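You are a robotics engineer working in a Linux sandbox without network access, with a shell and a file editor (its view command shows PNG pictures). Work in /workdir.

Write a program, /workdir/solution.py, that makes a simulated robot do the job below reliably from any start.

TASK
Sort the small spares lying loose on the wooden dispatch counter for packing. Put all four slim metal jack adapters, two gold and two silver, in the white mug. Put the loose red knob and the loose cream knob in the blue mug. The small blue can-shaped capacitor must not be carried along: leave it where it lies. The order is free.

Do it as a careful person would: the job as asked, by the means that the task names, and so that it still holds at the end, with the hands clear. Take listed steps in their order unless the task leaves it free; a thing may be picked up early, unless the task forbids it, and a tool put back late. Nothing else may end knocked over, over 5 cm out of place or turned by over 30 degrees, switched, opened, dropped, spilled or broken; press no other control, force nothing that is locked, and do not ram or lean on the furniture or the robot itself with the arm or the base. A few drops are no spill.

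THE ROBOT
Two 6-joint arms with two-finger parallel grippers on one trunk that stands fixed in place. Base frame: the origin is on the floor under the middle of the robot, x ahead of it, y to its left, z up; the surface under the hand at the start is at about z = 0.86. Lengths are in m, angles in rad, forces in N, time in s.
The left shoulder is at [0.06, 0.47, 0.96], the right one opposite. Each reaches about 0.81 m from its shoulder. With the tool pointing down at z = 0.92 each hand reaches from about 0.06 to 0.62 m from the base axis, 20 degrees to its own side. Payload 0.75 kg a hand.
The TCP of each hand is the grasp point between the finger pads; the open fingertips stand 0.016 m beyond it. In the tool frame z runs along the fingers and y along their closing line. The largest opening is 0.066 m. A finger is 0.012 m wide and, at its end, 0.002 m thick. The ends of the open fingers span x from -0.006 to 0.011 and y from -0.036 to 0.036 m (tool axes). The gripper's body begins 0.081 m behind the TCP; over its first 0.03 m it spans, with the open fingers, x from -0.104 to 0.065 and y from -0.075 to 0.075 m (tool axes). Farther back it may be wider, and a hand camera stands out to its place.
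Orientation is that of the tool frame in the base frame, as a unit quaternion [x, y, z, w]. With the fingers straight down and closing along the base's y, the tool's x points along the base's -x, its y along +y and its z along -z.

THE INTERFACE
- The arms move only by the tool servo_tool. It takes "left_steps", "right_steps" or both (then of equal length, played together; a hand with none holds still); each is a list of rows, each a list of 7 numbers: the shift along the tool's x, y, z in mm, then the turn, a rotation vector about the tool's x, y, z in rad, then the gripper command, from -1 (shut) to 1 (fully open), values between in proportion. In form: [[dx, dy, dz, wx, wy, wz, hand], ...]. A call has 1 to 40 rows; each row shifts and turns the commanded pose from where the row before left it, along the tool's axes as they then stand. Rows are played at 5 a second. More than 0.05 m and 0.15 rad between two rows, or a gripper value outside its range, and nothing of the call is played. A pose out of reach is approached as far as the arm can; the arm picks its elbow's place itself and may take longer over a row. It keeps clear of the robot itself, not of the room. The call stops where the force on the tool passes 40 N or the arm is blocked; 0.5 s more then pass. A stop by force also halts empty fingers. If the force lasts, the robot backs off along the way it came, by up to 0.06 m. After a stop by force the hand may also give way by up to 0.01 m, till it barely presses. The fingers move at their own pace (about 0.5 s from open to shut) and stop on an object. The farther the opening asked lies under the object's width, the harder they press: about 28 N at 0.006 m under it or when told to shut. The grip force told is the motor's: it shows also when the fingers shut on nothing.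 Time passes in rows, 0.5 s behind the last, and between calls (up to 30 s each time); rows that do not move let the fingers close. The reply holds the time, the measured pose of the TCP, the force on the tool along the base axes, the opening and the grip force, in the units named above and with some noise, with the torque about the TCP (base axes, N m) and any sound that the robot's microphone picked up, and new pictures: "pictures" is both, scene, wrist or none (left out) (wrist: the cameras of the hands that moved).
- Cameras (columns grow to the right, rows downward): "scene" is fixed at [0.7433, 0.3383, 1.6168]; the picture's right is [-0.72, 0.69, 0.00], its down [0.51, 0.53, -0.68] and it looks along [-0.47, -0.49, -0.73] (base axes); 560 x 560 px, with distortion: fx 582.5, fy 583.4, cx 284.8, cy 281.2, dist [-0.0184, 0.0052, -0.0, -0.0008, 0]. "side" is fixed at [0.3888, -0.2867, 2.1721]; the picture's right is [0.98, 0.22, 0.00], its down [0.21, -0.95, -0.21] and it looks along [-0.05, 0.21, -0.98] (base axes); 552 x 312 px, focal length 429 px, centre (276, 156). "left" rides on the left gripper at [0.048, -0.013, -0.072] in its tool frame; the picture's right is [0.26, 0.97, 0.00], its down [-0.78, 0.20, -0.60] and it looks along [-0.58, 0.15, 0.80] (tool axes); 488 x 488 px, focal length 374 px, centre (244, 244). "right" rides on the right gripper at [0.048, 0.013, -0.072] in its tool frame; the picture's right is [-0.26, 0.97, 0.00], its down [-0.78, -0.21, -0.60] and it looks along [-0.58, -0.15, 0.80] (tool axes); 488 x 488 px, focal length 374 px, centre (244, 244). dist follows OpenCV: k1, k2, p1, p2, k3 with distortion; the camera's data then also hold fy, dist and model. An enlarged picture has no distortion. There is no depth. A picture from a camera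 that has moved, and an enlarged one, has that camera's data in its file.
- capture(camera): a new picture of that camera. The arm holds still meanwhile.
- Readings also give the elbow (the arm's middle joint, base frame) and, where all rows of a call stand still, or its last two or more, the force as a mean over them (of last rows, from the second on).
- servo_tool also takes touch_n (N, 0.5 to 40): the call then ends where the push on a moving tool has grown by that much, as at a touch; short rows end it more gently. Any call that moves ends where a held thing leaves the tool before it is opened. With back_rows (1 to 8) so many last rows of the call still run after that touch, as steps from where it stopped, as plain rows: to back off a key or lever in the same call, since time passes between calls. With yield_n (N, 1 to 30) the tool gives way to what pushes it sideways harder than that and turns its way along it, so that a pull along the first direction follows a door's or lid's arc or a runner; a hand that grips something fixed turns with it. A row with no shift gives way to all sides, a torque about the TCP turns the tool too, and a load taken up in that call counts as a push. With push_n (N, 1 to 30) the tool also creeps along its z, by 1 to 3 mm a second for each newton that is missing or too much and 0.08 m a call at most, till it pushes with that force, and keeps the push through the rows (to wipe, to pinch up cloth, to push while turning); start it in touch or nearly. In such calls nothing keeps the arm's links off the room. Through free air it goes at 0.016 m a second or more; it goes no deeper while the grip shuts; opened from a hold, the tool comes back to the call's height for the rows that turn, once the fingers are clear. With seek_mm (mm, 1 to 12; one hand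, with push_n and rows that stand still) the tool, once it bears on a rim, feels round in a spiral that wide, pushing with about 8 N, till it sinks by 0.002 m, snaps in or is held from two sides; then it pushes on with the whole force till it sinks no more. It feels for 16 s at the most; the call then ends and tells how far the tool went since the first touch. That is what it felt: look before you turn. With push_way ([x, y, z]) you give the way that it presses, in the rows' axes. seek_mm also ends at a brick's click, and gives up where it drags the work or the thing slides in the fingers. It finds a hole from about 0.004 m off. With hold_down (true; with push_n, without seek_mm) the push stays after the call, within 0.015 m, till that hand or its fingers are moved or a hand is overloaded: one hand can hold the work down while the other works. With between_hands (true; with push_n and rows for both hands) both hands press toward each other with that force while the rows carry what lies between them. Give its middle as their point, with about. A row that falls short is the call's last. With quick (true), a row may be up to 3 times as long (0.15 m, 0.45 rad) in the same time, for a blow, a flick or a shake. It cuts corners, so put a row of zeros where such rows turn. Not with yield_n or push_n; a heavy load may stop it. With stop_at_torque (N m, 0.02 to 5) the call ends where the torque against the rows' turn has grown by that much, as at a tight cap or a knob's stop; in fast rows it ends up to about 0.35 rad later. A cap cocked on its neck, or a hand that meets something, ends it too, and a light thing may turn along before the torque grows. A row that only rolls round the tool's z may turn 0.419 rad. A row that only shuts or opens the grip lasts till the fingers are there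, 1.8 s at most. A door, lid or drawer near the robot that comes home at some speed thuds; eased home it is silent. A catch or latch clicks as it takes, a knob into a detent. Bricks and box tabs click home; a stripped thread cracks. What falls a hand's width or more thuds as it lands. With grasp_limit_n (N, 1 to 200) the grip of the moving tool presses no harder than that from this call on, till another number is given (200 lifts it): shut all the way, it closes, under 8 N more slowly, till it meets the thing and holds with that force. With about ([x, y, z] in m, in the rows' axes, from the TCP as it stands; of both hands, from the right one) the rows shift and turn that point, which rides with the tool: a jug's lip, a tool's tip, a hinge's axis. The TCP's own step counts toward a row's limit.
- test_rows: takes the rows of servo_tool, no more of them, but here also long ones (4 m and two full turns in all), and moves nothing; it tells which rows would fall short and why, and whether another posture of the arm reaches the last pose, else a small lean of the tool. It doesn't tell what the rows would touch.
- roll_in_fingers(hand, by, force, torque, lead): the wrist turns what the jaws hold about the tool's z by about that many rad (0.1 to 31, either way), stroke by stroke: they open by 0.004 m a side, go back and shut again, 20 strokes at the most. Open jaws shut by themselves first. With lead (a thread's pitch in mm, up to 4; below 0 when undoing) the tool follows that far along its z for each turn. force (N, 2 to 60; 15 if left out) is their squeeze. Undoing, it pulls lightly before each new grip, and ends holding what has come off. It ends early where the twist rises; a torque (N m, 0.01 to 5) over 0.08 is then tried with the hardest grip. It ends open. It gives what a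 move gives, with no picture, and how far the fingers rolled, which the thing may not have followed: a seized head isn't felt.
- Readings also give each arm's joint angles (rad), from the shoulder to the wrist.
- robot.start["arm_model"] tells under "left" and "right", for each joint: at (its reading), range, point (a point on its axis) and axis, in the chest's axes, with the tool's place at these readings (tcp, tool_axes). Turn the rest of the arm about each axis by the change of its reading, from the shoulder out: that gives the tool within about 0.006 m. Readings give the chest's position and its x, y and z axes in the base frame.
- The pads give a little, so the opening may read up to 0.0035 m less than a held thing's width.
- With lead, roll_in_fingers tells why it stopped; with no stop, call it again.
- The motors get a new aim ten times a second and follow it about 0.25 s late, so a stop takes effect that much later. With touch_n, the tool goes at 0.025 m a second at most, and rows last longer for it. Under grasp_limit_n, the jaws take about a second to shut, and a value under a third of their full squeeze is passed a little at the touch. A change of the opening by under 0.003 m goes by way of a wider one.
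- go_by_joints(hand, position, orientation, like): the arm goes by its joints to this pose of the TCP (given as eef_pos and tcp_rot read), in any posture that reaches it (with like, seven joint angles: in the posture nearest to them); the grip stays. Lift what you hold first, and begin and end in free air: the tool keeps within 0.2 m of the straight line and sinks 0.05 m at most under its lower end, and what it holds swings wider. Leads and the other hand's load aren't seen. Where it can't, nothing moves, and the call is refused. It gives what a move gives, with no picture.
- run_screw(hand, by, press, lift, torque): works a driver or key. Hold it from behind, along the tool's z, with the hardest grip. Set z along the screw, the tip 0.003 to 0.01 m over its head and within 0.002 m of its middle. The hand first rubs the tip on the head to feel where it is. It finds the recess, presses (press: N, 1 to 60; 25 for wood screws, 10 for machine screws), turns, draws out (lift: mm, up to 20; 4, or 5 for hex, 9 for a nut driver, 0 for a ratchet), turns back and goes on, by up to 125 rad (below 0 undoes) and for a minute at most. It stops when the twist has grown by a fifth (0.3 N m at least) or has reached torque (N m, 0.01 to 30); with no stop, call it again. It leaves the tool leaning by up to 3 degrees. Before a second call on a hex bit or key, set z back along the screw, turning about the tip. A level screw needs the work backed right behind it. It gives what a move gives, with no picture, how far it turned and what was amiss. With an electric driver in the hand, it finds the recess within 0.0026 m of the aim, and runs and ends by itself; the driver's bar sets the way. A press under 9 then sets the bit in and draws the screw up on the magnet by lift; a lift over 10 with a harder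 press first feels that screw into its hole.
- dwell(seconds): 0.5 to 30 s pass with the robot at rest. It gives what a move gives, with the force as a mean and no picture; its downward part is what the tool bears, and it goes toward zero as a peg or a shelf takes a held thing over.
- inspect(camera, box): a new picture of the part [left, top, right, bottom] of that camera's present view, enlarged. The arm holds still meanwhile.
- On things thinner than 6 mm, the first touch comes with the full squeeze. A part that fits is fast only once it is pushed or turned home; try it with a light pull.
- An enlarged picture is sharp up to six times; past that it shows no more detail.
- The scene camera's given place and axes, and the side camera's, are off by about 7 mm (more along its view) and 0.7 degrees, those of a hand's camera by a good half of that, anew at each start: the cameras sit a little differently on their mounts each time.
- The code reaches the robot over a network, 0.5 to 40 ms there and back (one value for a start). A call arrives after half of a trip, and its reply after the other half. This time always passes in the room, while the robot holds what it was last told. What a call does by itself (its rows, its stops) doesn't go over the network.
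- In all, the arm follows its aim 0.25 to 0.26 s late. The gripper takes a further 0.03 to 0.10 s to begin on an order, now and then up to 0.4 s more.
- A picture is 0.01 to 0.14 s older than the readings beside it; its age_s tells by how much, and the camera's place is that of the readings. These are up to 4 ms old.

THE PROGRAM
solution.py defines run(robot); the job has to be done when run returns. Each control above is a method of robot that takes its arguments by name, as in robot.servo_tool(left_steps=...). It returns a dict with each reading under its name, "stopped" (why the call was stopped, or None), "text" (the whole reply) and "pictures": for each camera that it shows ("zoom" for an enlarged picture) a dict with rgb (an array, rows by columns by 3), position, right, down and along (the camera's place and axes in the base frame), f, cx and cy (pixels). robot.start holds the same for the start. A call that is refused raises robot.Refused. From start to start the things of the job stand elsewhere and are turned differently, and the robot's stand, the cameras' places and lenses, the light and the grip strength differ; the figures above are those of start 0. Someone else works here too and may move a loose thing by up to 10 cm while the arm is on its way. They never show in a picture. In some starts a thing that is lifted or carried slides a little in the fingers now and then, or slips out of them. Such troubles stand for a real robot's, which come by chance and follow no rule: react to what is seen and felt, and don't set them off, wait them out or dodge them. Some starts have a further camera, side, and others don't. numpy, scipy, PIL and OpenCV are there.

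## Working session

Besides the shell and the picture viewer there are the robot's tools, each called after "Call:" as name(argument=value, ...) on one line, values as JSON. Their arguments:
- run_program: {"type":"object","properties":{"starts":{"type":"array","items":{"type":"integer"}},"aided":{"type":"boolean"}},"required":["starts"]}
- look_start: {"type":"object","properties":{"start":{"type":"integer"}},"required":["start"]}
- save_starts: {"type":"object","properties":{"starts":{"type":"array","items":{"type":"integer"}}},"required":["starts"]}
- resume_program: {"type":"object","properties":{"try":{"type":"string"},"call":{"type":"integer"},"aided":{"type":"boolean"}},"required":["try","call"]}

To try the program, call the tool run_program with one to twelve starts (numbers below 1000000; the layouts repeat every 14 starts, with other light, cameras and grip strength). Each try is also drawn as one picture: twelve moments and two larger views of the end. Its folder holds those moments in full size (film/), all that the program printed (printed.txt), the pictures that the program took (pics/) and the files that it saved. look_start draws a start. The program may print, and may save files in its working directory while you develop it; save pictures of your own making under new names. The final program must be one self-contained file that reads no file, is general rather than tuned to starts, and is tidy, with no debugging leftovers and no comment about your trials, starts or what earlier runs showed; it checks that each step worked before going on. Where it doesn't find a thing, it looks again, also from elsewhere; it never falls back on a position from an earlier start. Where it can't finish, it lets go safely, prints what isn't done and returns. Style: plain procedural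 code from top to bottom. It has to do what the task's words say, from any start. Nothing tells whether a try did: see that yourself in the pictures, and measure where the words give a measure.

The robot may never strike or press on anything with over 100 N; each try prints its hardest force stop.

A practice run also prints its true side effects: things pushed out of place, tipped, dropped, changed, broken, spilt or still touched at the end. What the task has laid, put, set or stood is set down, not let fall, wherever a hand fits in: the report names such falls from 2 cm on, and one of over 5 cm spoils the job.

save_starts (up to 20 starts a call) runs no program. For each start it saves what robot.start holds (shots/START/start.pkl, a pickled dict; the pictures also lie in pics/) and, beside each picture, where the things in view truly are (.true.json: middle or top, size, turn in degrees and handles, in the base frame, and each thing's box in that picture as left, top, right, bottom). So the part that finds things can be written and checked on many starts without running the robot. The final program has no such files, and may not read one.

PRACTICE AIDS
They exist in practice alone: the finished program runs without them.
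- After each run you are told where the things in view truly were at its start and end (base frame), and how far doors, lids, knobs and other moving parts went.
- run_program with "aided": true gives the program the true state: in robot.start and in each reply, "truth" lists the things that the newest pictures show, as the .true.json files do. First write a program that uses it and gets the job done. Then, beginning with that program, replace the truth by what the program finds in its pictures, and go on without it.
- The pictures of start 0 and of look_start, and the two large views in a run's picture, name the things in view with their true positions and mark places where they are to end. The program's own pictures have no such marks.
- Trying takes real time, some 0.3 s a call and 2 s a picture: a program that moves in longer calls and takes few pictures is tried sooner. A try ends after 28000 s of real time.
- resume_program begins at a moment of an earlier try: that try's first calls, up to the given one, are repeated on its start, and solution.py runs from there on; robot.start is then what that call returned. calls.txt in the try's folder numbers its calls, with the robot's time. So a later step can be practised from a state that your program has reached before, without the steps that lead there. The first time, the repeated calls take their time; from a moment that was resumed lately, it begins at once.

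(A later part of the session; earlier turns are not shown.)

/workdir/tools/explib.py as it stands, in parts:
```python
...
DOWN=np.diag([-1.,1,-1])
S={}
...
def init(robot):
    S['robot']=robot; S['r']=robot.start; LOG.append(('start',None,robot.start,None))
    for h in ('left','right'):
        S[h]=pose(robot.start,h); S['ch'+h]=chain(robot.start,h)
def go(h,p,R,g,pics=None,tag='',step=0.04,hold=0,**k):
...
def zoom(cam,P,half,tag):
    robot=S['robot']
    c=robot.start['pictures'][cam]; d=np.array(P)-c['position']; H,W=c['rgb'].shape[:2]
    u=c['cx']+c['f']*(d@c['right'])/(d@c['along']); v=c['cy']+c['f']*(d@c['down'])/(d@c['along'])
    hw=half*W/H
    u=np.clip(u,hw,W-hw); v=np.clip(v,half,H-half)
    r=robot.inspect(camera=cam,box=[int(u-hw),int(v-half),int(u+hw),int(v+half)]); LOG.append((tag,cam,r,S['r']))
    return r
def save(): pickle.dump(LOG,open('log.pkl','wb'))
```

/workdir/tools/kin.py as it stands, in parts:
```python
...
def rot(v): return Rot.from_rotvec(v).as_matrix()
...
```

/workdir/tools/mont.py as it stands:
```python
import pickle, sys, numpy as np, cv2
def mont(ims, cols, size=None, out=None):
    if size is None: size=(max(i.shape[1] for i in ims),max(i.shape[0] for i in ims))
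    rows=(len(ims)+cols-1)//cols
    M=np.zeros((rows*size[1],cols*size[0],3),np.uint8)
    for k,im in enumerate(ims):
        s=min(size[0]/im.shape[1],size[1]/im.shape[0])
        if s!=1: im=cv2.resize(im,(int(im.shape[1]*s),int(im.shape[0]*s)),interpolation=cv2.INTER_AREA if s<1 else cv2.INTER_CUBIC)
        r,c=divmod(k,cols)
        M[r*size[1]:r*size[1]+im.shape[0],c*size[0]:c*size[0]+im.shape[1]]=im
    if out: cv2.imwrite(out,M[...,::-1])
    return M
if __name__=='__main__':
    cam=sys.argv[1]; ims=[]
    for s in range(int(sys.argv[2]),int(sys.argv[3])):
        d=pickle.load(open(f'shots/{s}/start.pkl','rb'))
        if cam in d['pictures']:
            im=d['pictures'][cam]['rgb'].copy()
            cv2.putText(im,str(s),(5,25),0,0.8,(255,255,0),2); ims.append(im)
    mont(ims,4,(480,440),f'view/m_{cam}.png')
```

View /workdir/view/a.png

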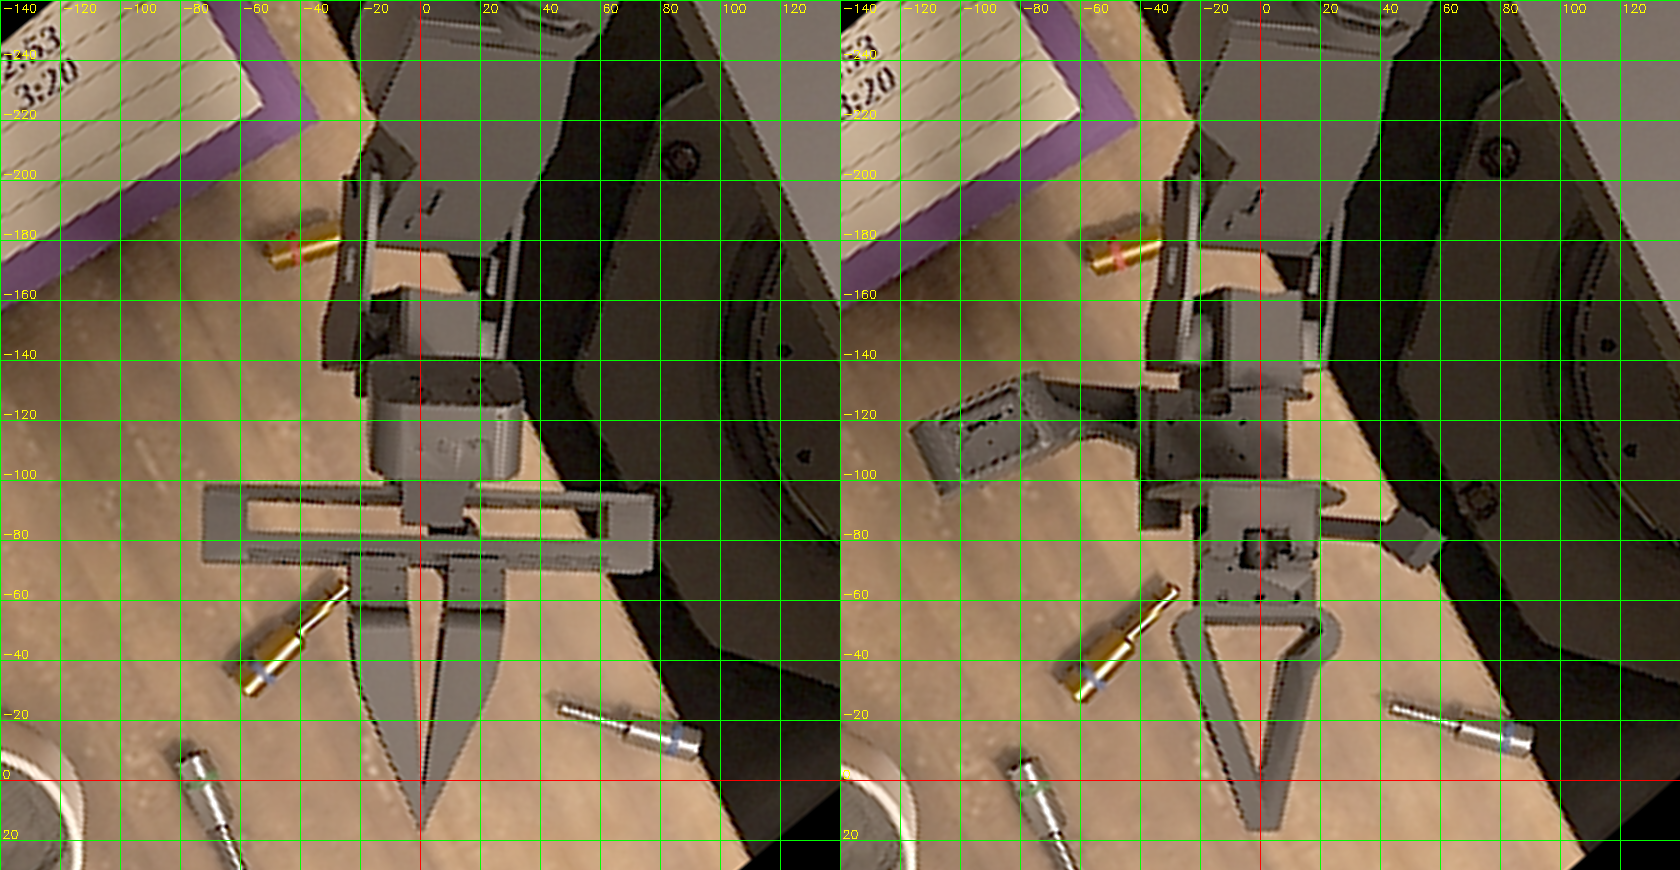

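View /workdir/view/b.png

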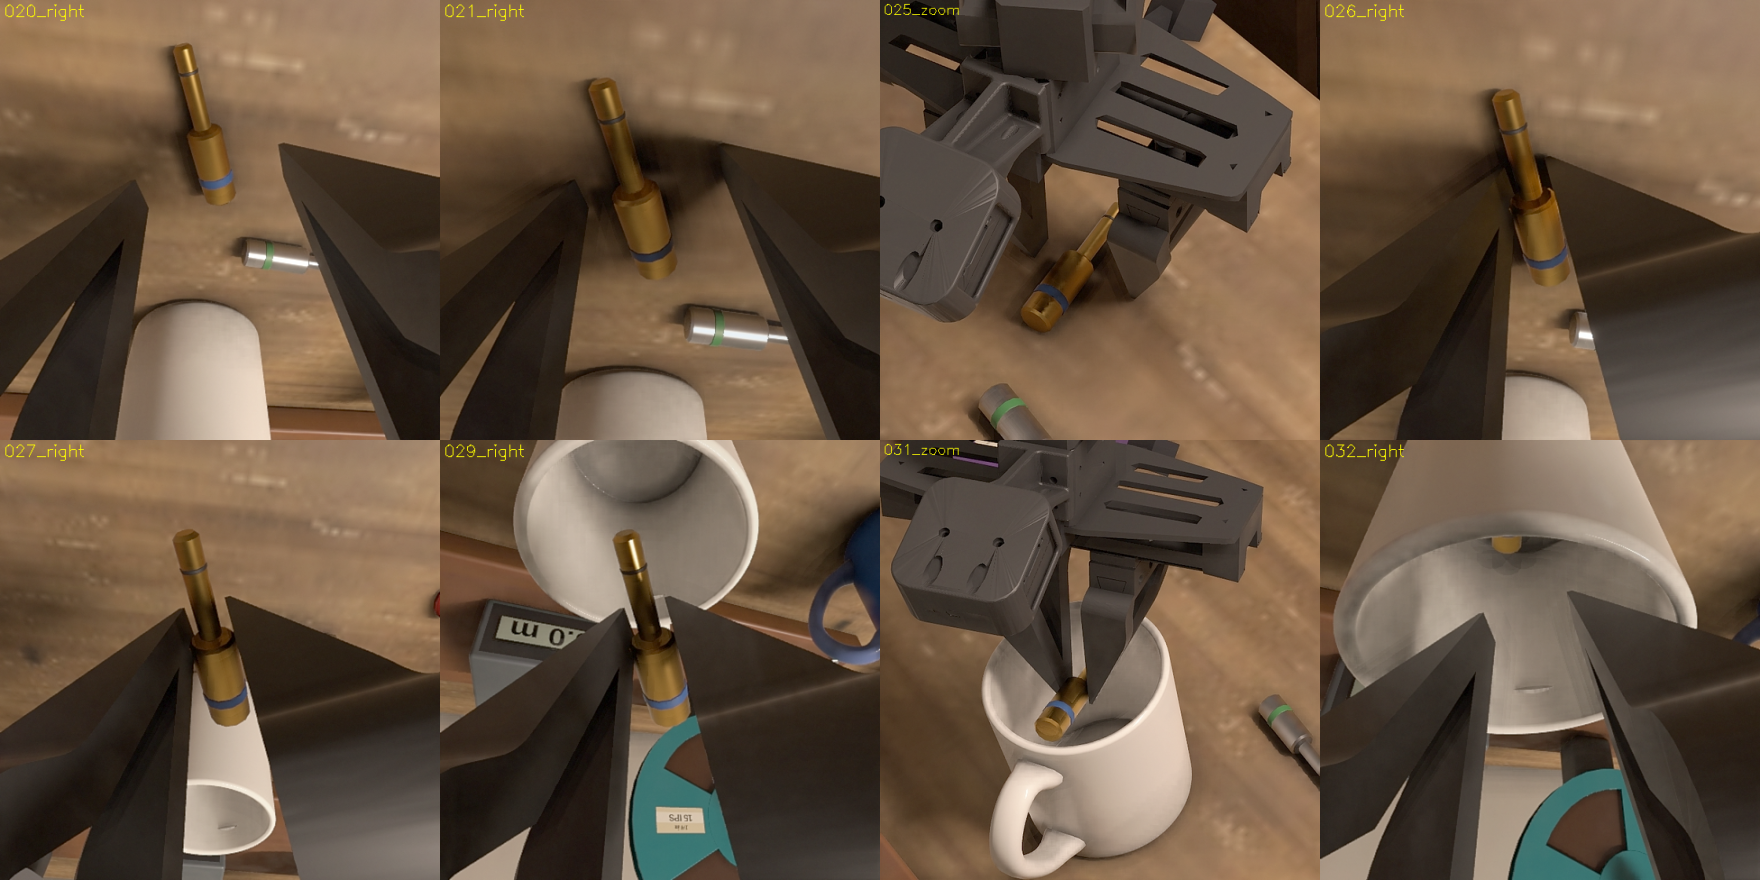

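```bash
cd /workdir && cat > tools/e3.py <<'E'
def hand_R(h,p,roll,tilt):
    d=np.array(p[:2])-S['ch'+h]['point'][0,:2]; az=np.arctan2(d[1],d[0])
    for t in range(int(tilt),80):
        R=rot([0,0,az])@rot([0,-np.radians(t),0])@rot([0,0,np.radians(roll)])@DOWN
        if np.linalg.norm(np.array(p)-0.2*R[:,2]-S['ch'+h]['point'][1])<0.592: break
    return R
def run(robot):
    init(robot)
    rng=np.random.default_rng(int(robot.start['pictures']['scene']['f']*10))
    T=robot.start['truth']
    for h,s in (('left',1),('right',-1)):
        go(h,[0.25,s*0.5,1.15],DOWN,1,tag='park')
    for cam,n in (('side',45),('scene',80)):
        for y in (-0.33,-0.11,0.11):
            for x in (0.39,0.56):
                zoom(cam,[x,y,0.86],n,'tile')
    for h,s in (('left',1),('right',-1)):
        roll=0
        p=np.array([0.35,s*0.2,1.06]); go(h,p,hand_R(h,p,0,0),0.3,'wrist',tag='in',hold=1)
        for t in T:
            c=np.array(t['centre'])
            if t['name'] not in('jack adapter','spare knob','mug','capacitor') or s*c[1]<-0.03: continue
            new=rng.uniform(-150,150)
            while abs(new-roll)>100:
                roll+=np.sign(new-roll)*90; go(h,p,hand_R(h,p,roll,0),0.3)
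            roll=new; tilt=rng.choice([0,0,15])
            if t['name']=='mug':
                a=np.radians(t['yaw']); c[:2]-=0.018*np.array([np.cos(a),np.sin(a)]); zs=[1.06,1.02]
            else: zs=[1.03,0.96] if c[0]<0.44 else [1.03]
            for z in zs:
                p=np.r_[c[:2],z]; go(h,p,hand_R(h,p,roll,tilt),0.3,'wrist',tag=t['name'],hold=1)
            if z<1:
                p=np.r_[c[:2],1.03]; go(h,p,hand_R(h,p,roll,tilt),0.3,'wrist',tag=t['name'],hold=1)
        p=np.array([0.25,s*0.5,1.15]); go(h,p,hand_R(h,p,roll*0.5,0),1,tag='park')
    save()
E
cat tools/kin.py tools/explib.py tools/e3.py > solution.py; echo "    print(' '*3000)" >> solution.py
```

```text
(no output)
```

Call:
run_program(starts=[0,2,7,10], aided=true)

```text
start 0: the program ran to its end; ended at 55 s after 40 calls; force stops 0; side effects: none; picture: runs/004_start0/film.png
truly, at the start (base frame, m): jack adapter middle [0.43, -0.134, 0.866], turned -72.0 degrees; mug middle [0.584, -0.12, 0.907], turned 27.0 degrees; jack adapter middle [0.49, -0.082, 0.866], turned 175.0 degrees; jack adapter middle [0.343, -0.263, 0.866], turned -100.0 degrees; jack adapter middle [0.33, -0.041, 0.866], turned 46.0 degrees; spare knob middle [0.459, 0.014, 0.869], turned -90.0 degrees; mug middle [0.58, 0.048, 0.907], turned -45.0 degrees; spare knob middle [0.428, 0.113, 0.869], turned -27.0 degrees; capacitor middle [0.365, 0.083, 0.869], turned 17.0 degrees; rubber stamp middle [0.41, 0.23, 0.896], turned 90.0 degrees; tape box middle [0.43, -0.387, 0.87], turned 94.0 degrees; scale tare button middle [0.584, 0.25, 0.909], slid to -0.0 (shut 0.0, open 0.004); ink pad middle [0.41, 0.37, 0.866], turned 93.0 degrees
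truly, at the end (base frame, m): jack adapter middle [0.43, -0.134, 0.866], turned -72.0 degrees; mug middle [0.584, -0.12, 0.907], turned 27.0 degrees; jack adapter middle [0.49, -0.082, 0.866], turned 175.0 degrees; jack adapter middle [0.343, -0.263, 0.866], turned -100.0 degrees; jack adapter middle [0.33, -0.041, 0.866], turned 46.0 degrees; spare knob middle [0.459, 0.014, 0.869], turned -90.0 degrees; mug middle [0.58, 0.048, 0.907], turned -45.0 degrees; spare knob middle [0.428, 0.113, 0.869], turned -27.0 degrees; capacitor middle [0.365, 0.083, 0.869], turned 17.0 degrees; tape box middle [0.43, -0.387, 0.87], turned 94.0 degrees; ink pad middle [0.41, 0.37, 0.866], turned 93.0 degrees; compact disc case middle [0.43, -0.67, 0.865], turned 100.0 degrees; wrapper power switch middle [0.537, -0.56, 0.899], turned to -0.0 degrees (shut 0.0, open 38.0); wrapper seal button middle [0.546, -0.62, 0.903], slid to -0.0 (shut 0.0, open 0.004); rubber stamp middle [0.41, 0.23, 0.896], turned 90.0 degrees
truly, parts that move: scale tare button slides from 0 (shut) to 4 (open) mm: -0 at the start, -0 to -0 on the way, -0 at the end; wrapper power switch turns from 0 (shut) to 38 (open) degrees: -0 at the start, -0 to -0 on the way, -0 at the end; rewinder feed reel turns from 0 (shut) to 360 (open) degrees: 0 at the start, 0 to 0 on the way, 0 at the end; rewinder crank turns from 0 (shut) to 360 (open) degrees: 0 at the start, 0 to 0 on the way, 0 at the end; wrapper seal button slides from 0 (shut) to 4 (open) mm: -0 at the start, -0 to -0 on the way, -0 at the end

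start 2: the program ran to its end; ended at 68 s after 44 calls; force stops 0; side effects: none; picture: runs/004_start2/film.png
truly, at the start (base frame, m): jack adapter middle [0.396, -0.045, 0.866], turned -45.0 degrees; mug middle [0.549, -0.267, 0.907], turned 159.0 degrees; jack adapter middle [0.404, -0.235, 0.866], turned 86.0 degrees; jack adapter middle [0.429, -0.316, 0.866], turned 98.0 degrees; jack adapter middle [0.454, -0.169, 0.866], turned -122.0 degrees; spare knob middle [0.522, -0.14, 0.869], turned 137.0 degrees; mug middle [0.549, 0.058, 0.907], turned -85.0 degrees; spare knob middle [0.473, 0.04, 0.869], turned 172.0 degrees; capacitor middle [0.324, 0.093, 0.869], turned 149.0 degrees; ink pad middle [0.41, 0.37, 0.866], turned 93.0 degrees; dispatch card middle [0.41, 0.65, 0.86], turned 90.0 degrees; rubber stamp middle [0.41, 0.23, 0.896], turned 90.0 degrees; scale tare button middle [0.584, 0.25, 0.909], slid to -0.0 (shut 0.0, open 0.004); tape box middle [0.43, -0.44, 0.87], turned 94.0 degrees; printer print button middle [0.715, 0.635, 0.974], slid to -0.0 (shut 0.0, open 0.004); parcel scale middle [0.71, 0.35, 0.887], turned -90.0 degrees
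truly, at the end (base frame, m): jack adapter middle [0.396, -0.045, 0.866], turned -45.0 degrees; mug middle [0.549, -0.267, 0.907], turned 159.0 degrees; jack adapter middle [0.404, -0.235, 0.866], turned 86.0 degrees; jack adapter middle [0.429, -0.316, 0.866], turned 98.0 degrees; jack adapter middle [0.454, -0.169, 0.866], turned -122.0 degrees; spare knob middle [0.522, -0.14, 0.869], turned 137.0 degrees; mug middle [0.549, 0.058, 0.907], turned -85.0 degrees; spare knob middle [0.473, 0.04, 0.869], turned 172.0 degrees; capacitor middle [0.324, 0.093, 0.869], turned 149.0 degrees; tape box middle [0.43, -0.44, 0.87], turned 94.0 degrees; ink pad middle [0.41, 0.37, 0.866], turned 93.0 degrees; dispatch card middle [0.41, 0.65, 0.86], turned 90.0 degrees; compact disc case middle [0.43, -0.67, 0.865], turned 100.0 degrees; wrapper power switch middle [0.537, -0.56, 0.899], turned to -0.0 degrees (shut 0.0, open 38.0); wrapper seal button middle [0.546, -0.62, 0.903], slid to -0.0 (shut 0.0, open 0.004); rubber stamp middle [0.41, 0.23, 0.896], turned 90.0 degrees
truly, parts that move: scale tare button slides from 0 (shut) to 4 (open) mm: -0 at the start, -0 to -0 on the way, -0 at the end; printer print button slides from 0 (shut) to 4 (open) mm: -0 at the start, -0 to -0 on the way, -0 at the end; wrapper power switch turns from 0 (shut) to 38 (open) degrees: -0 at the start, -0 to -0 on the way, -0 at the end; rewinder feed reel turns from 0 (shut) to 360 (open) degrees: 0 at the start, 0 to 0 on the way, 0 at the end; rewinder crank turns from 0 (shut) to 360 (open) degrees: 0 at the start, 0 to 0 on the way, 0 at the end; wrapper seal button slides from 0 (shut) to 4 (open) mm: -0 at the start, -0 to -0 on the way, -0 at the end

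start 7: the program ran to its end; ended at 68 s after 44 calls; force stops 0; side effects: none; picture: runs/004_start7/film.png
truly, at the start (base frame, m): jack adapter middle [0.54, -0.124, 0.866], turned -61.0 degrees; mug middle [0.62, -0.19, 0.907], turned -90.0 degrees; jack adapter middle [0.455, -0.155, 0.866], turned -112.0 degrees; jack adapter middle [0.388, -0.158, 0.866], turned 144.0 degrees; jack adapter middle [0.379, -0.031, 0.866], turned 160.0 degrees; spare knob middle [0.437, 0.117, 0.869], turned 122.0 degrees; mug middle [0.547, -0.007, 0.907], turned -8.0 degrees; spare knob middle [0.38, 0.121, 0.869], turned 175.0 degrees; capacitor middle [0.442, -0.006, 0.869], turned -37.0 degrees; rubber stamp middle [0.46, 0.18, 0.896], turned 90.0 degrees; tape box middle [0.48, -0.369, 0.87], turned 94.0 degrees; ink pad middle [0.46, 0.32, 0.866], turned 93.0 degrees; scale tare button middle [0.634, 0.2, 0.909], slid to -0.0 (shut 0.0, open 0.004)
truly, at the end (base frame, m): jack adapter middle [0.54, -0.124, 0.866], turned -61.0 degrees; mug middle [0.62, -0.19, 0.907], turned -90.0 degrees; jack adapter middle [0.455, -0.155, 0.866], turned -112.0 degrees; jack adapter middle [0.388, -0.158, 0.866], turned 144.0 degrees; jack adapter middle [0.379, -0.031, 0.866], turned 160.0 degrees; spare knob middle [0.437, 0.117, 0.869], turned 122.0 degrees; mug middle [0.547, -0.007, 0.907], turned -8.0 degrees; spare knob middle [0.38, 0.121, 0.869], turned 175.0 degrees; capacitor middle [0.442, -0.006, 0.869], turned -37.0 degrees; dispatch card middle [0.46, 0.6, 0.86], turned 90.0 degrees; tape box middle [0.48, -0.369, 0.87], turned 94.0 degrees; ink pad middle [0.46, 0.32, 0.866], turned 93.0 degrees; compact disc case middle [0.48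, -0.72, 0.865], turned 100.0 degrees; wrapper power switch middle [0.587, -0.61, 0.899], turned to -0.0 degrees (shut 0.0, open 38.0)
truly, parts that move: scale tare button slides from 0 (shut) to 4 (open) mm: -0 at the start, -0 to -0 on the way, -0 at the end; wrapper power switch turns from 0 (shut) to 38 (open) degrees: -0 at the start, -0 to -0 on the way, -0 at the end; rewinder feed reel turns from 0 (shut) to 360 (open) degrees: 0 at the start, 0 to 0 on the way, 0 at the end; rewinder crank turns from 0 (shut) to 360 (open) degrees: 0 at the start, 0 to 0 on the way, 0 at the end

start 10: the program ran to its end; ended at 68 s after 46 calls; force stops 0; side effects: none; picture: runs/004_start10/film.png
truly, at the start (base frame, m): jack adapter middle [0.409, 0.028, 0.866], turned -139.0 degrees; mug middle [0.59, -0.09, 0.907], turned -8.0 degrees; jack adapter middle [0.394, -0.039, 0.866], turned -89.0 degrees; jack adapter middle [0.366, -0.084, 0.866], turned -87.0 degrees; jack adapter middle [0.447, -0.078, 0.866], turned -73.0 degrees; spare knob middle [0.48, 0.049, 0.869], turned 2.0 degrees; mug middle [0.57, 0.079, 0.907], turned 90.0 degrees; spare knob middle [0.503, 0.202, 0.869], turned 123.0 degrees; capacitor middle [0.322, 0.162, 0.869], turned 178.0 degrees; rubber stamp middle [0.41, 0.18, 0.896], turned 90.0 degrees; ink pad middle [0.41, 0.32, 0.866], turned 93.0 degrees; tape box middle [0.43, -0.336, 0.87], turned 94.0 degrees; scale tare button middle [0.584, 0.2, 0.909], slid to -0.0 (shut 0.0, open 0.004)
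truly, at the end (base frame, m): jack adapter middle [0.409, 0.028, 0.866], turned -139.0 degrees; mug middle [0.59, -0.09, 0.907], turned -8.0 degrees; jack adapter middle [0.394, -0.039, 0.866], turned -89.0 degrees; jack adapter middle [0.366, -0.084, 0.866], turned -87.0 degrees; jack adapter middle [0.447, -0.078, 0.866], turned -73.0 degrees; spare knob middle [0.48, 0.049, 0.869], turned 2.0 degrees; mug middle [0.57, 0.079, 0.907], turned 90.0 degrees; spare knob middle [0.503, 0.202, 0.869], turned 123.0 degrees; capacitor middle [0.322, 0.162, 0.869], turned 178.0 degrees; dispatch card middle [0.41, 0.6, 0.86], turned 90.0 degrees; tape box middle [0.43, -0.336, 0.87], turned 94.0 degrees; ink pad middle [0.41, 0.32, 0.866], turned 93.0 degrees; wrapper power switch middle [0.537, -0.61, 0.899], turned to -0.0 degrees (shut 0.0, open 38.0); compact disc case middle [0.43, -0.72, 0.865], turned 100.0 degrees; wrapper seal button middle [0.546, -0.67, 0.903], slid to -0.0 (shut 0.0, open 0.004); rubber stamp middle [0.41, 0.18, 0.896], turned 90.0 degrees
truly, parts that move: scale tare button slides from 0 (shut) to 4 (open) mm: -0 at the start, -0 to -0 on the way, -0 at the end; rewinder feed reel turns from 0 (shut) to 360 (open) degrees: 0 at the start, 0 to 0 on the way, 0 at the end; wrapper power switch turns from 0 (shut) to 38 (open) degrees: -0 at the start, -0 to -0 on the way, -0 at the end; rewinder crank turns from 0 (shut) to 360 (open) degrees: 0 at the start, 0 to 0 on the way, 0 at the end; wrapper seal button slides from 0 (shut) to 4 (open) mm: -0 at the start, -0 to -0 on the way, -0 at the end
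```

```bash
cd /workdir && cat > tools/geo.py <<'E'
import numpy as np, cv2, pickle
from kin import *
np.set_printoptions(precision=2,suppress=True,linewidth=200)
def cam_of(pic):
    R=np.column_stack([pic['right'],pic['down'],pic['along']]); U,_,V=np.linalg.svd(R)
    return dict(p=np.array(pic['position']),R=U@V,K=np.array([[pic['f'],0,pic['cx']-0.5],[0,pic.get('fy',pic['f']),pic['cy']-0.5],[0,0,1]]),rgb=pic['rgb'])
def proj(c,P):
    d=(np.asarray(P)-c['p'])@c['R']@c['K'].T
    return d[...,:2]/d[...,2:]
def back(c,uv,z):
    uv=np.asarray(uv,float); d=np.concatenate([uv,np.ones(uv.shape[:-1]+(1,))],-1)@np.linalg.inv(c['K']).T@c['R'].T
    return c['p']+d*((z-c['p'][2])/d[...,2:])
X0,Y0,RES=0.28,-0.5,0.001
NX,NY=420,850
def ortho(c,z=0.86,img=None):
    A=np.array([[0,RES,X0],[RES,0,Y0],[0,0,z]])-np.outer(c['p'],[0,0,1])
    H=c['K']@c['R'].T@A
    im=c['rgb'] if img is None else img
    o=cv2.warpPerspective(im,H,(NY,NX),flags=cv2.INTER_LINEAR|cv2.WARP_INVERSE_MAP)
    m=cv2.warpPerspective(np.ones(im.shape[:2],np.uint8),H,(NY,NX),flags=cv2.INTER_NEAREST|cv2.WARP_INVERSE_MAP)
    u,v=np.meshgrid(np.arange(NY),np.arange(NX)); m&=(H[2,0]*u+H[2,1]*v+H[2,2]>0)
    return o*m[...,None],cv2.erode(m,np.ones((3,3),np.uint8))>0
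E
python3 - <<'E'
import sys; sys.path.insert(0,'tools')
from geo import *
from mont import mont
ims=[]
for s in (0,2,7,10):
    L=pickle.load(open(f'runs/004_start{s}/log.pkl','rb'))
    for cam in ('side','scene'):
        M=np.zeros((NX,NY,3),np.uint8)
        for tag,c,r,x in L:
            if tag=='tile' and c==cam:
                o,m=ortho(cam_of(r['pictures']['zoom'])); M[m]=o[m]
        for t in L[0][2]['truth']:
            cv2.circle(M,(int((t['centre'][1]-Y0)/RES),int((t['centre'][0]-X0)/RES)),2,(0,255,0),-1)
        ims.append(M)
mont(ims,2,None,'view/a.png')
print(L[3][2]['truth'])
E
```

```text
[{'name': 'jack adapter', 'centre': [0.409, 0.028, 0.866], 'size': [0.013, 0.058, 0.012], 'yaw': -139.0, 'tilt': 0, 'foot_top_z': [0.86, 0.872]}, {'name': 'mug', 'centre': [0.59, -0.09, 0.907], 'size': [0.116, 0.078, 0.095], 'yaw': -8.0, 'tilt': 0, 'foot_top_z': [0.86, 0.955], 'handles': [[0.643, -0.098, 0.915]]}, {'name': 'jack adapter', 'centre': [0.394, -0.039, 0.866], 'size': [0.013, 0.058, 0.012], 'yaw': -89.0, 'tilt': 0, 'foot_top_z': [0.86, 0.872]}, {'name': 'jack adapter', 'centre': [0.366, -0.084, 0.866], 'size': [0.013, 0.058, 0.012], 'yaw': -87.0, 'tilt': 0, 'foot_top_z': [0.86, 0.872]}, {'name': 'jack adapter', 'centre': [0.447, -0.078, 0.866], 'size': [0.013, 0.058, 0.012], 'yaw': -73.0, 'tilt': 0, 'foot_top_z': [0.86, 0.872]}, {'name': 'spare knob', 'centre': [0.48, 0.049, 0.869], 'size': [0.028, 0.027, 0.018], 'yaw': 2.0, 'tilt': 0, 'foot_top_z': [0.86, 0.878]}, {'name': 'mug', 'centre': [0.57, 0.079, 0.907], 'size': [0.116, 0.078, 0.095], 'yaw': 90.0, 'tilt': 0, 'foot_top_z': [0.86, 0.955], 'handles': [[0.57, 0.133, 0.915]]}, {'name': 'spare knob', 'centre': [0.503, 0.202, 0.869], 'size': [0.028, 0.027, 0.018], 'yaw': 123.0, 'tilt': 0, 'foot_top_z':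 [0.86, 0.878]}, {'name': 'capacitor', 'centre': [0.322, 0.162, 0.869], 'size': [0.018, 0.045, 0.017], 'yaw': 178.0, 'tilt': 0, 'foot_top_z': [0.86, 0.877]}, {'name': 'dispatch card', 'centre': [0.41, 0.6, 0.86], 'size': [0.127, 0.076, 0.0], 'yaw': 90.0, 'tilt': 0, 'foot_top_z': [0.86, 0.86]}, {'name': 'tape box', 'centre': [0.43, -0.336, 0.87], 'size': [0.179, 0.186, 0.021], 'yaw': 94.0, 'tilt': 0, 'foot_top_z': [0.86, 0.881]}, {'name': 'ink pad', 'centre': [0.41, 0.32, 0.866], 'size': [0.11, 0.072, 0.012], 'yaw': 93.0, 'tilt': 0, 'foot_top_z': [0.86, 0.872]}, {'name': 'rubber stamp', 'centre': [0.41, 0.18, 0.896], 'size': [0.06, 0.03, 0.072], 'yaw': 90.0, 'tilt': 0, 'foot_top_z': [0.86, 0.932]}]
```

View /workdir/view/a.png

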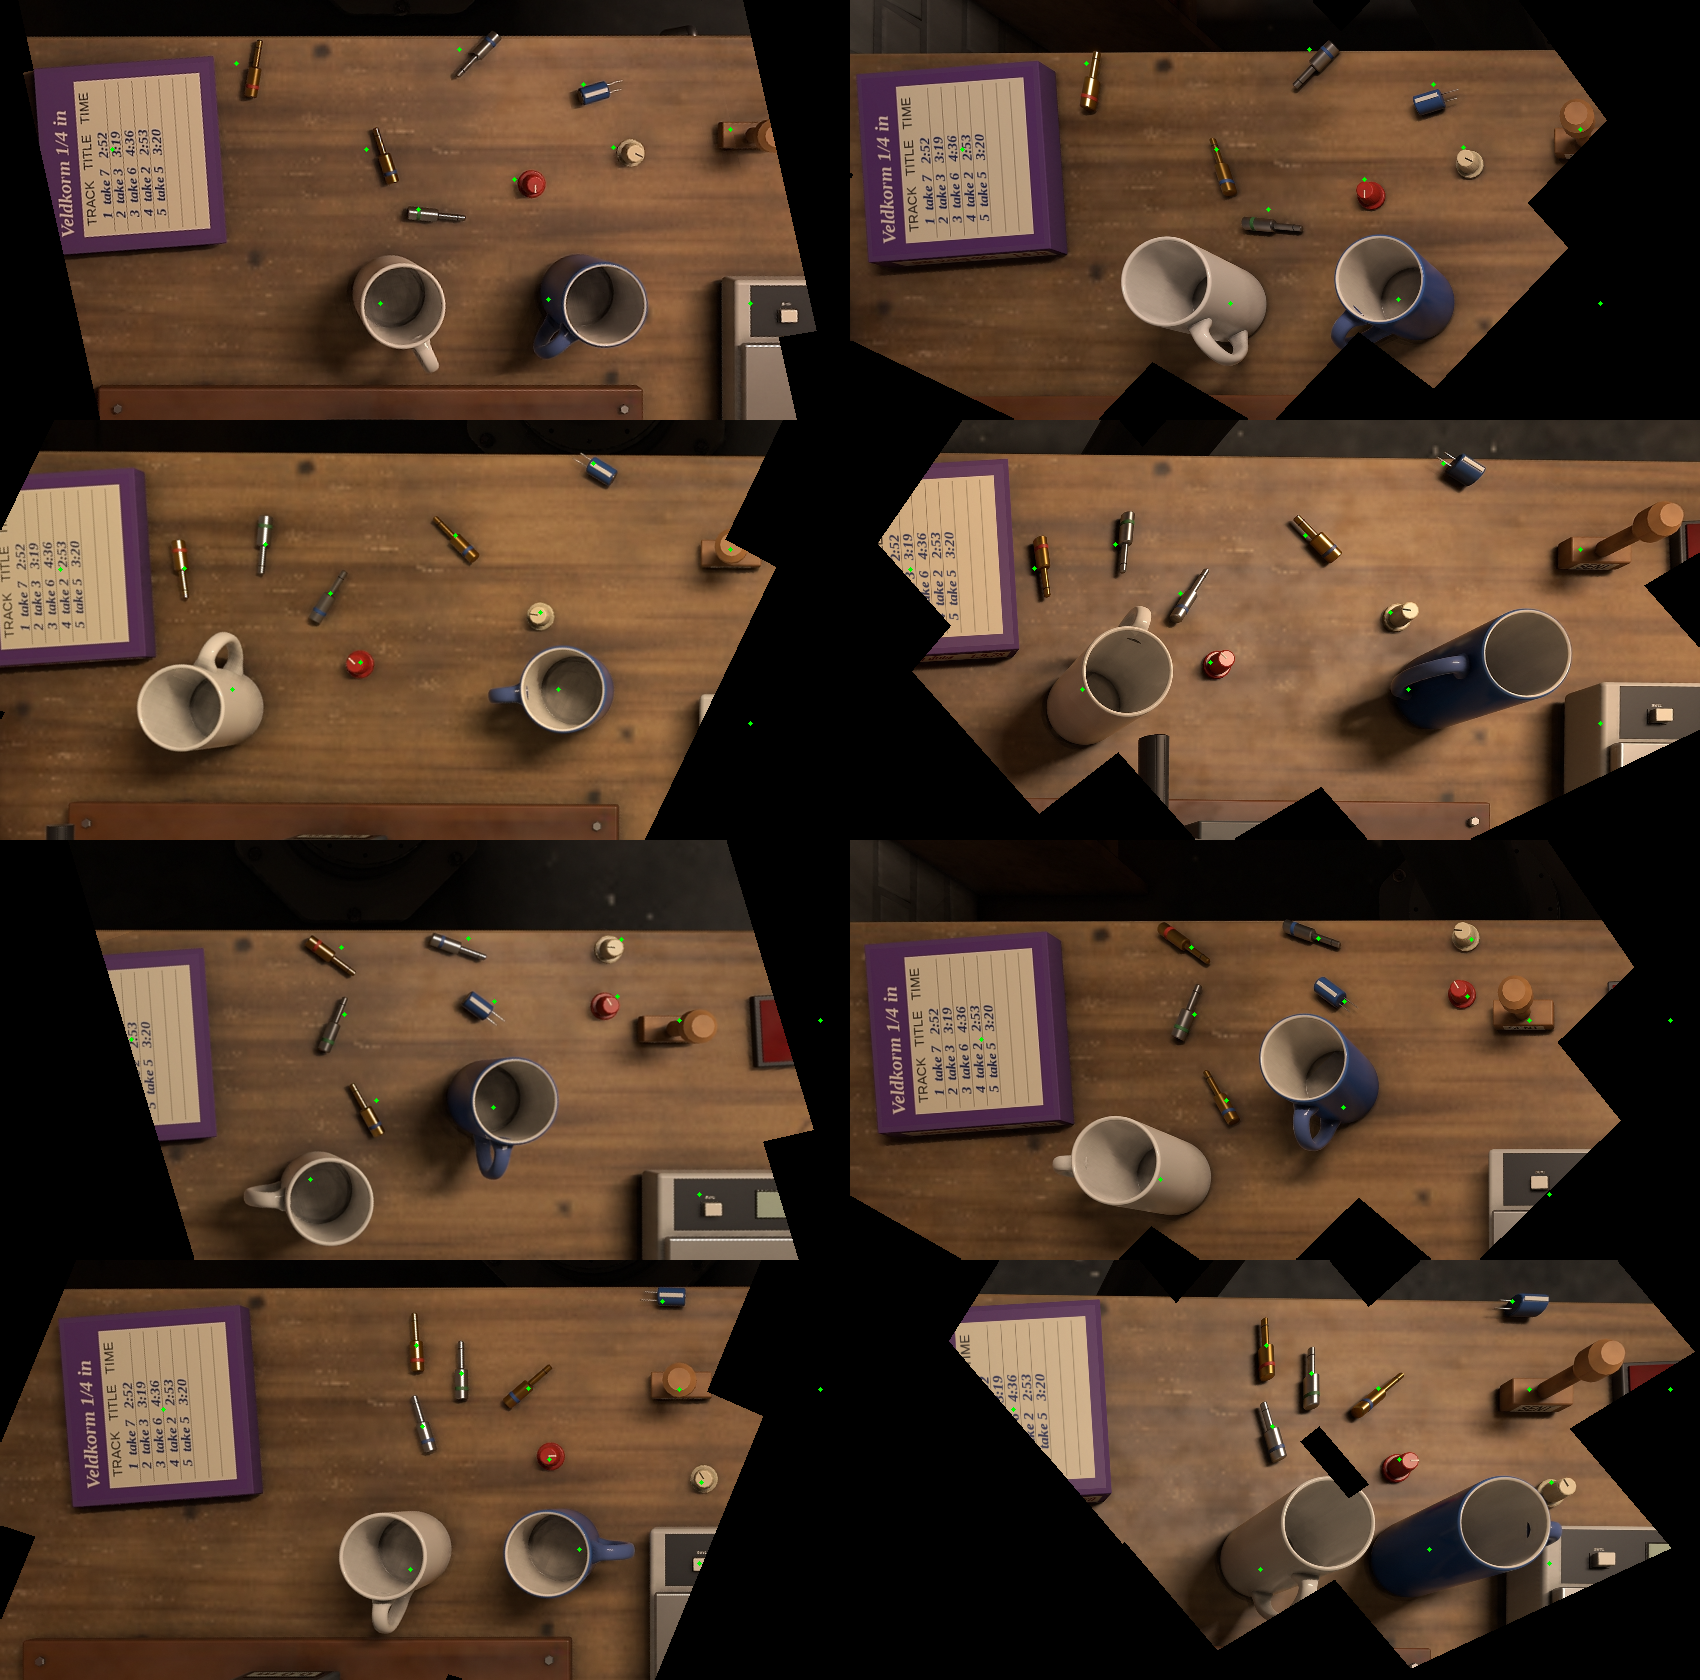

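```bash
cd /workdir && python3 - <<'E'
import sys; sys.path.insert(0,'tools')
from geo import *
from mont import mont
ims=[]
def feats(rgb):
    f=np.log(cv2.GaussianBlur(rgb.astype('f4'),(0,0),0.7)+4)
    a=f[...,0]-f[...,1]; b=f[...,1]-f[...,2]; l=f[...,1]
    m=(a>0.25)&(a<0.6)&(b>0.25)&(b<0.8)&(l>np.log(35))
    a0,b0,l0=np.median(a[m]),np.median(b[m]),np.median(l[m]); print(np.array([a0,b0,np.exp(l0),a[m].std(),b[m].std()]))
    cm=lambda x,s: cv2.applyColorMap(np.clip(128+x/s*128,0,255).astype('u1'),cv2.COLORMAP_TURBO)[...,::-1]
    return [rgb,cm(a-a0,0.4),cm(b-b0,0.6)]
for s,idx in ((7,[9,25]),(2,[11,30]),(10,[18,33]),(0,[21,30])):
    L=pickle.load(open(f'runs/004_start{s}/log.pkl','rb'))
    for i in idx:
        ims+=feats(list(L[i][2]['pictures'].values())[0]['rgb'])
mont(ims,6,(320,320),'view/a.png')
E
ls runs/004_start0/pics | head -20 | tr '\n' ' '
```

```text
[ 0.38  0.49 67.33  0.02  0.04]
000_left.json 000_left.png 000_right.json 000_right.png 000_scene.json 000_scene.png 000_side.json 000_side.png 004_zoom.json 004_zoom.png 005_zoom.json 005_zoom.png 006_zoom.json 006_zoom.png 007_zoom.json 007_zoom.png 008_zoom.json 008_zoom.png 009_zoom.json 009_zoom.png Traceback (most recent call last):
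  File "<stdin>", line 15, in <module>
IndexError: list index out of range
```

View /workdir/view/a.png

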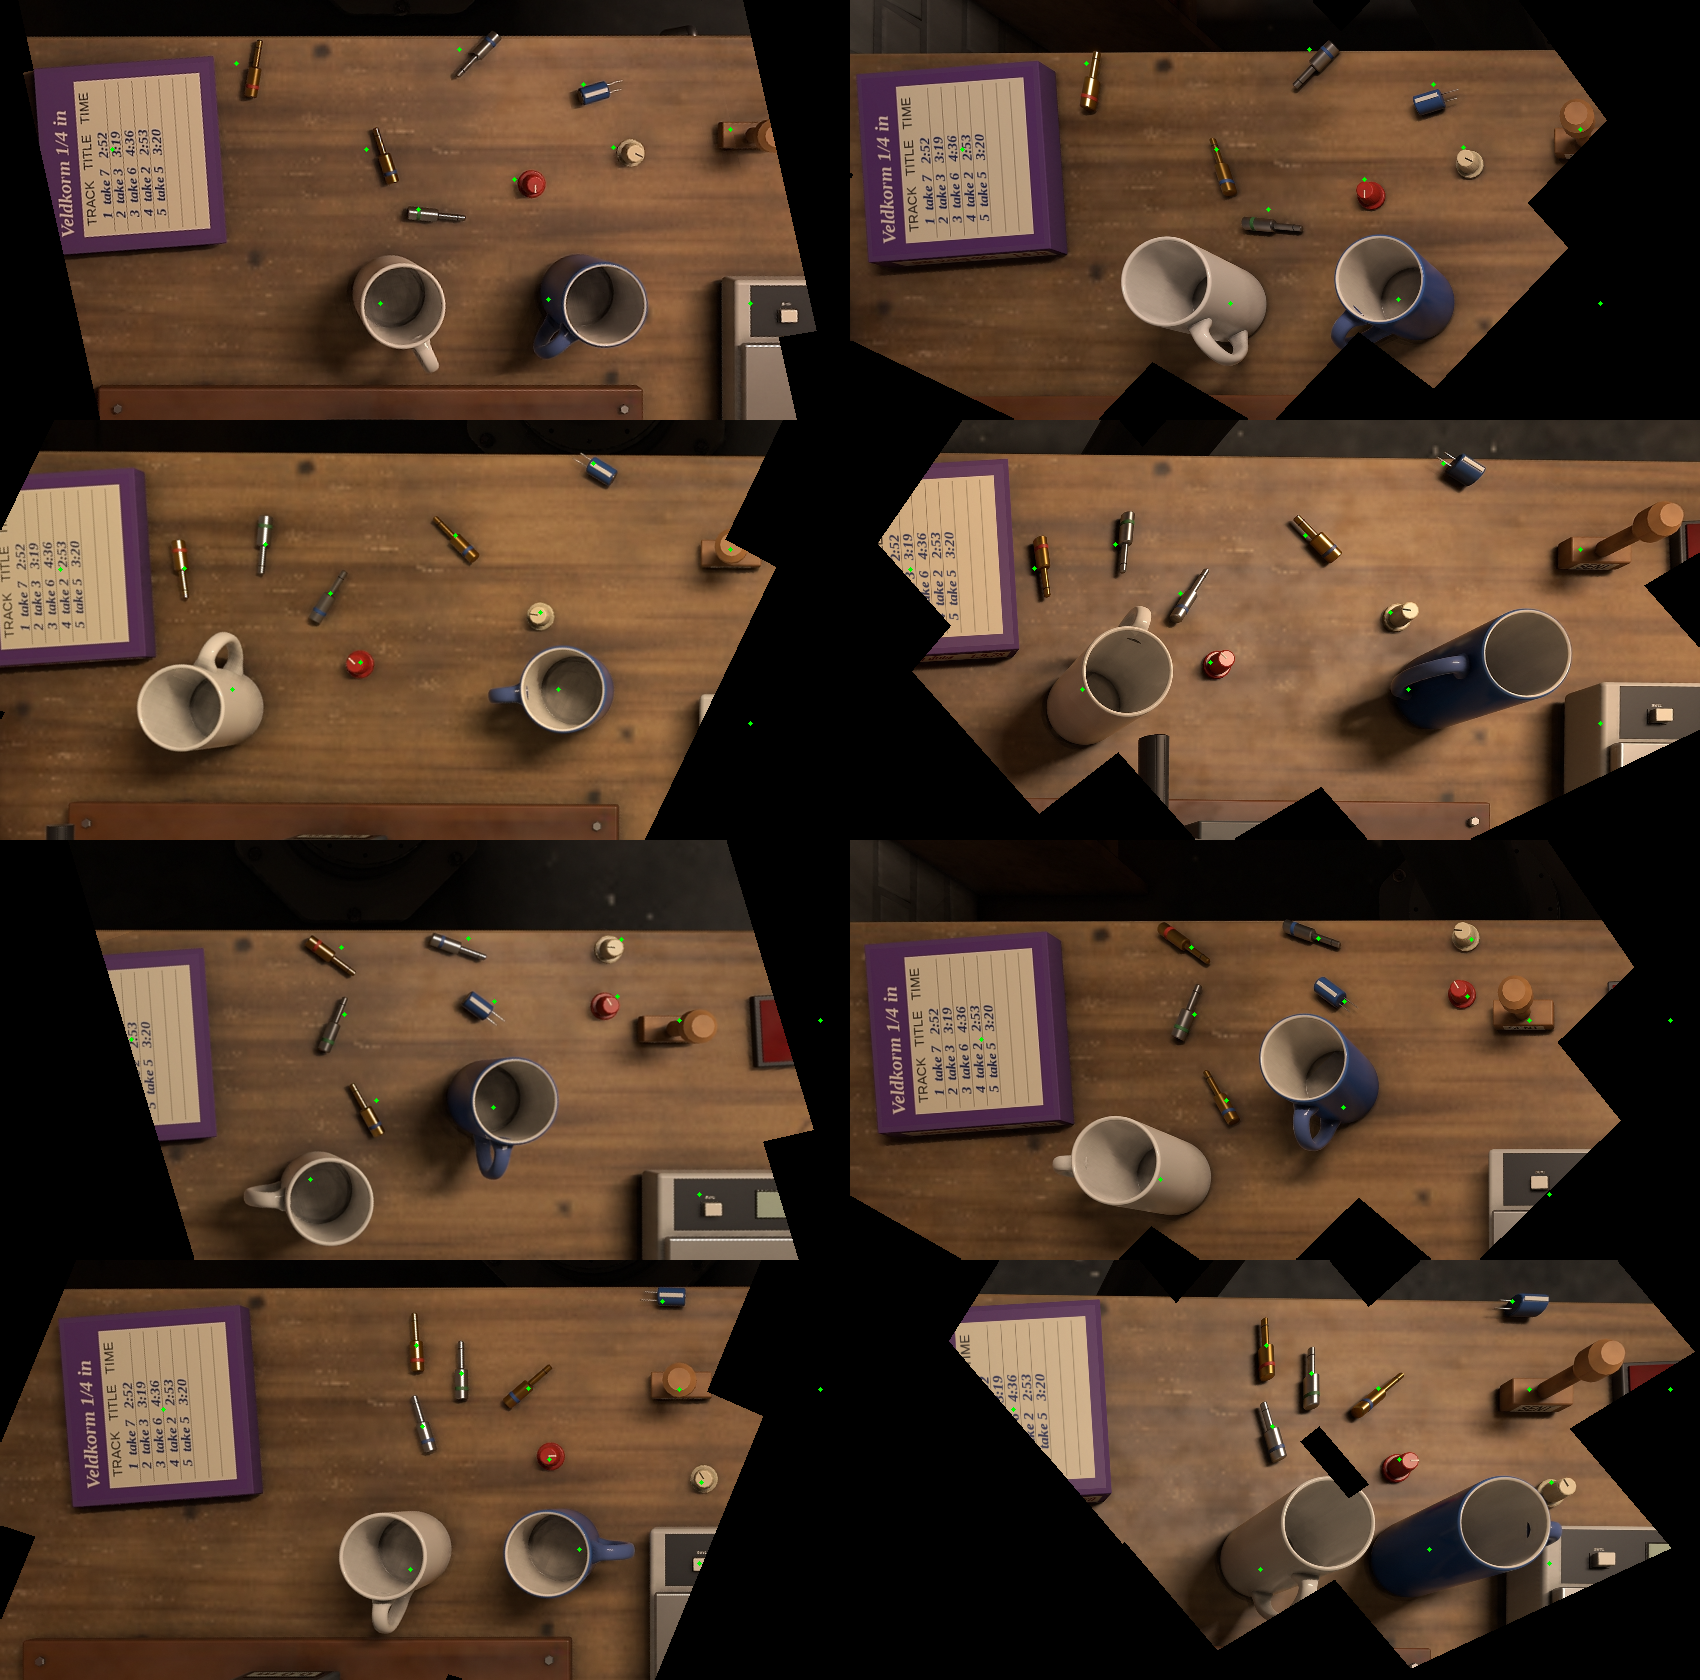

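```bash
cd /workdir && rm view/a.png && python3 - <<'E'
import sys; sys.path.insert(0,'tools')
from geo import *
from mont import mont
ims=[]
def feats(rgb):
    f=np.log(cv2.GaussianBlur(rgb.astype('f4'),(0,0),0.7)+4)
    a=f[...,0]-f[...,1]; b=f[...,1]-f[...,2]; l=f[...,1]
    m=(a>0.25)&(a<0.6)&(b>0.25)&(b<0.8)&(l>np.log(35))
    a0,b0,l0=np.median(a[m]),np.median(b[m]),np.median(l[m]); print(np.array([a0,b0,np.exp(l0),a[m].std(),b[m].std()]))
    cm=lambda x,s: cv2.applyColorMap(np.clip(128+x/s*128,0,255).astype('u1'),cv2.COLORMAP_TURBO)[...,::-1]
    return [rgb,cm(a-a0,0.4),cm(b-b0,0.6)]
for s,idx in ((7,[9,16]),(2,[9,23]),(10,[14,25]),(0,[13,22])):
    L=[l for l in pickle.load(open(f'runs/004_start{s}/log.pkl','rb')) if l[2]['pictures']]
    for i in idx:
        ims+=feats(list(L[i][2]['pictures'].values())[0]['rgb'])
mont(ims,6,(300,300),'view/a.png')
E
```

```text
[ 0.37  0.48 77.32  0.02  0.04]
[ 0.4   0.56 90.85  0.04  0.07]
[  0.31   0.34 112.7    0.02   0.04]
[  0.34   0.41 125.82   0.04   0.06]
[ 0.35  0.53 72.92  0.02  0.05]
[ 0.38  0.5  89.91  0.04  0.07]
[ 0.39  0.48 75.97  0.05  0.05]
[ 0.39  0.48 69.33  0.03  0.04]
```

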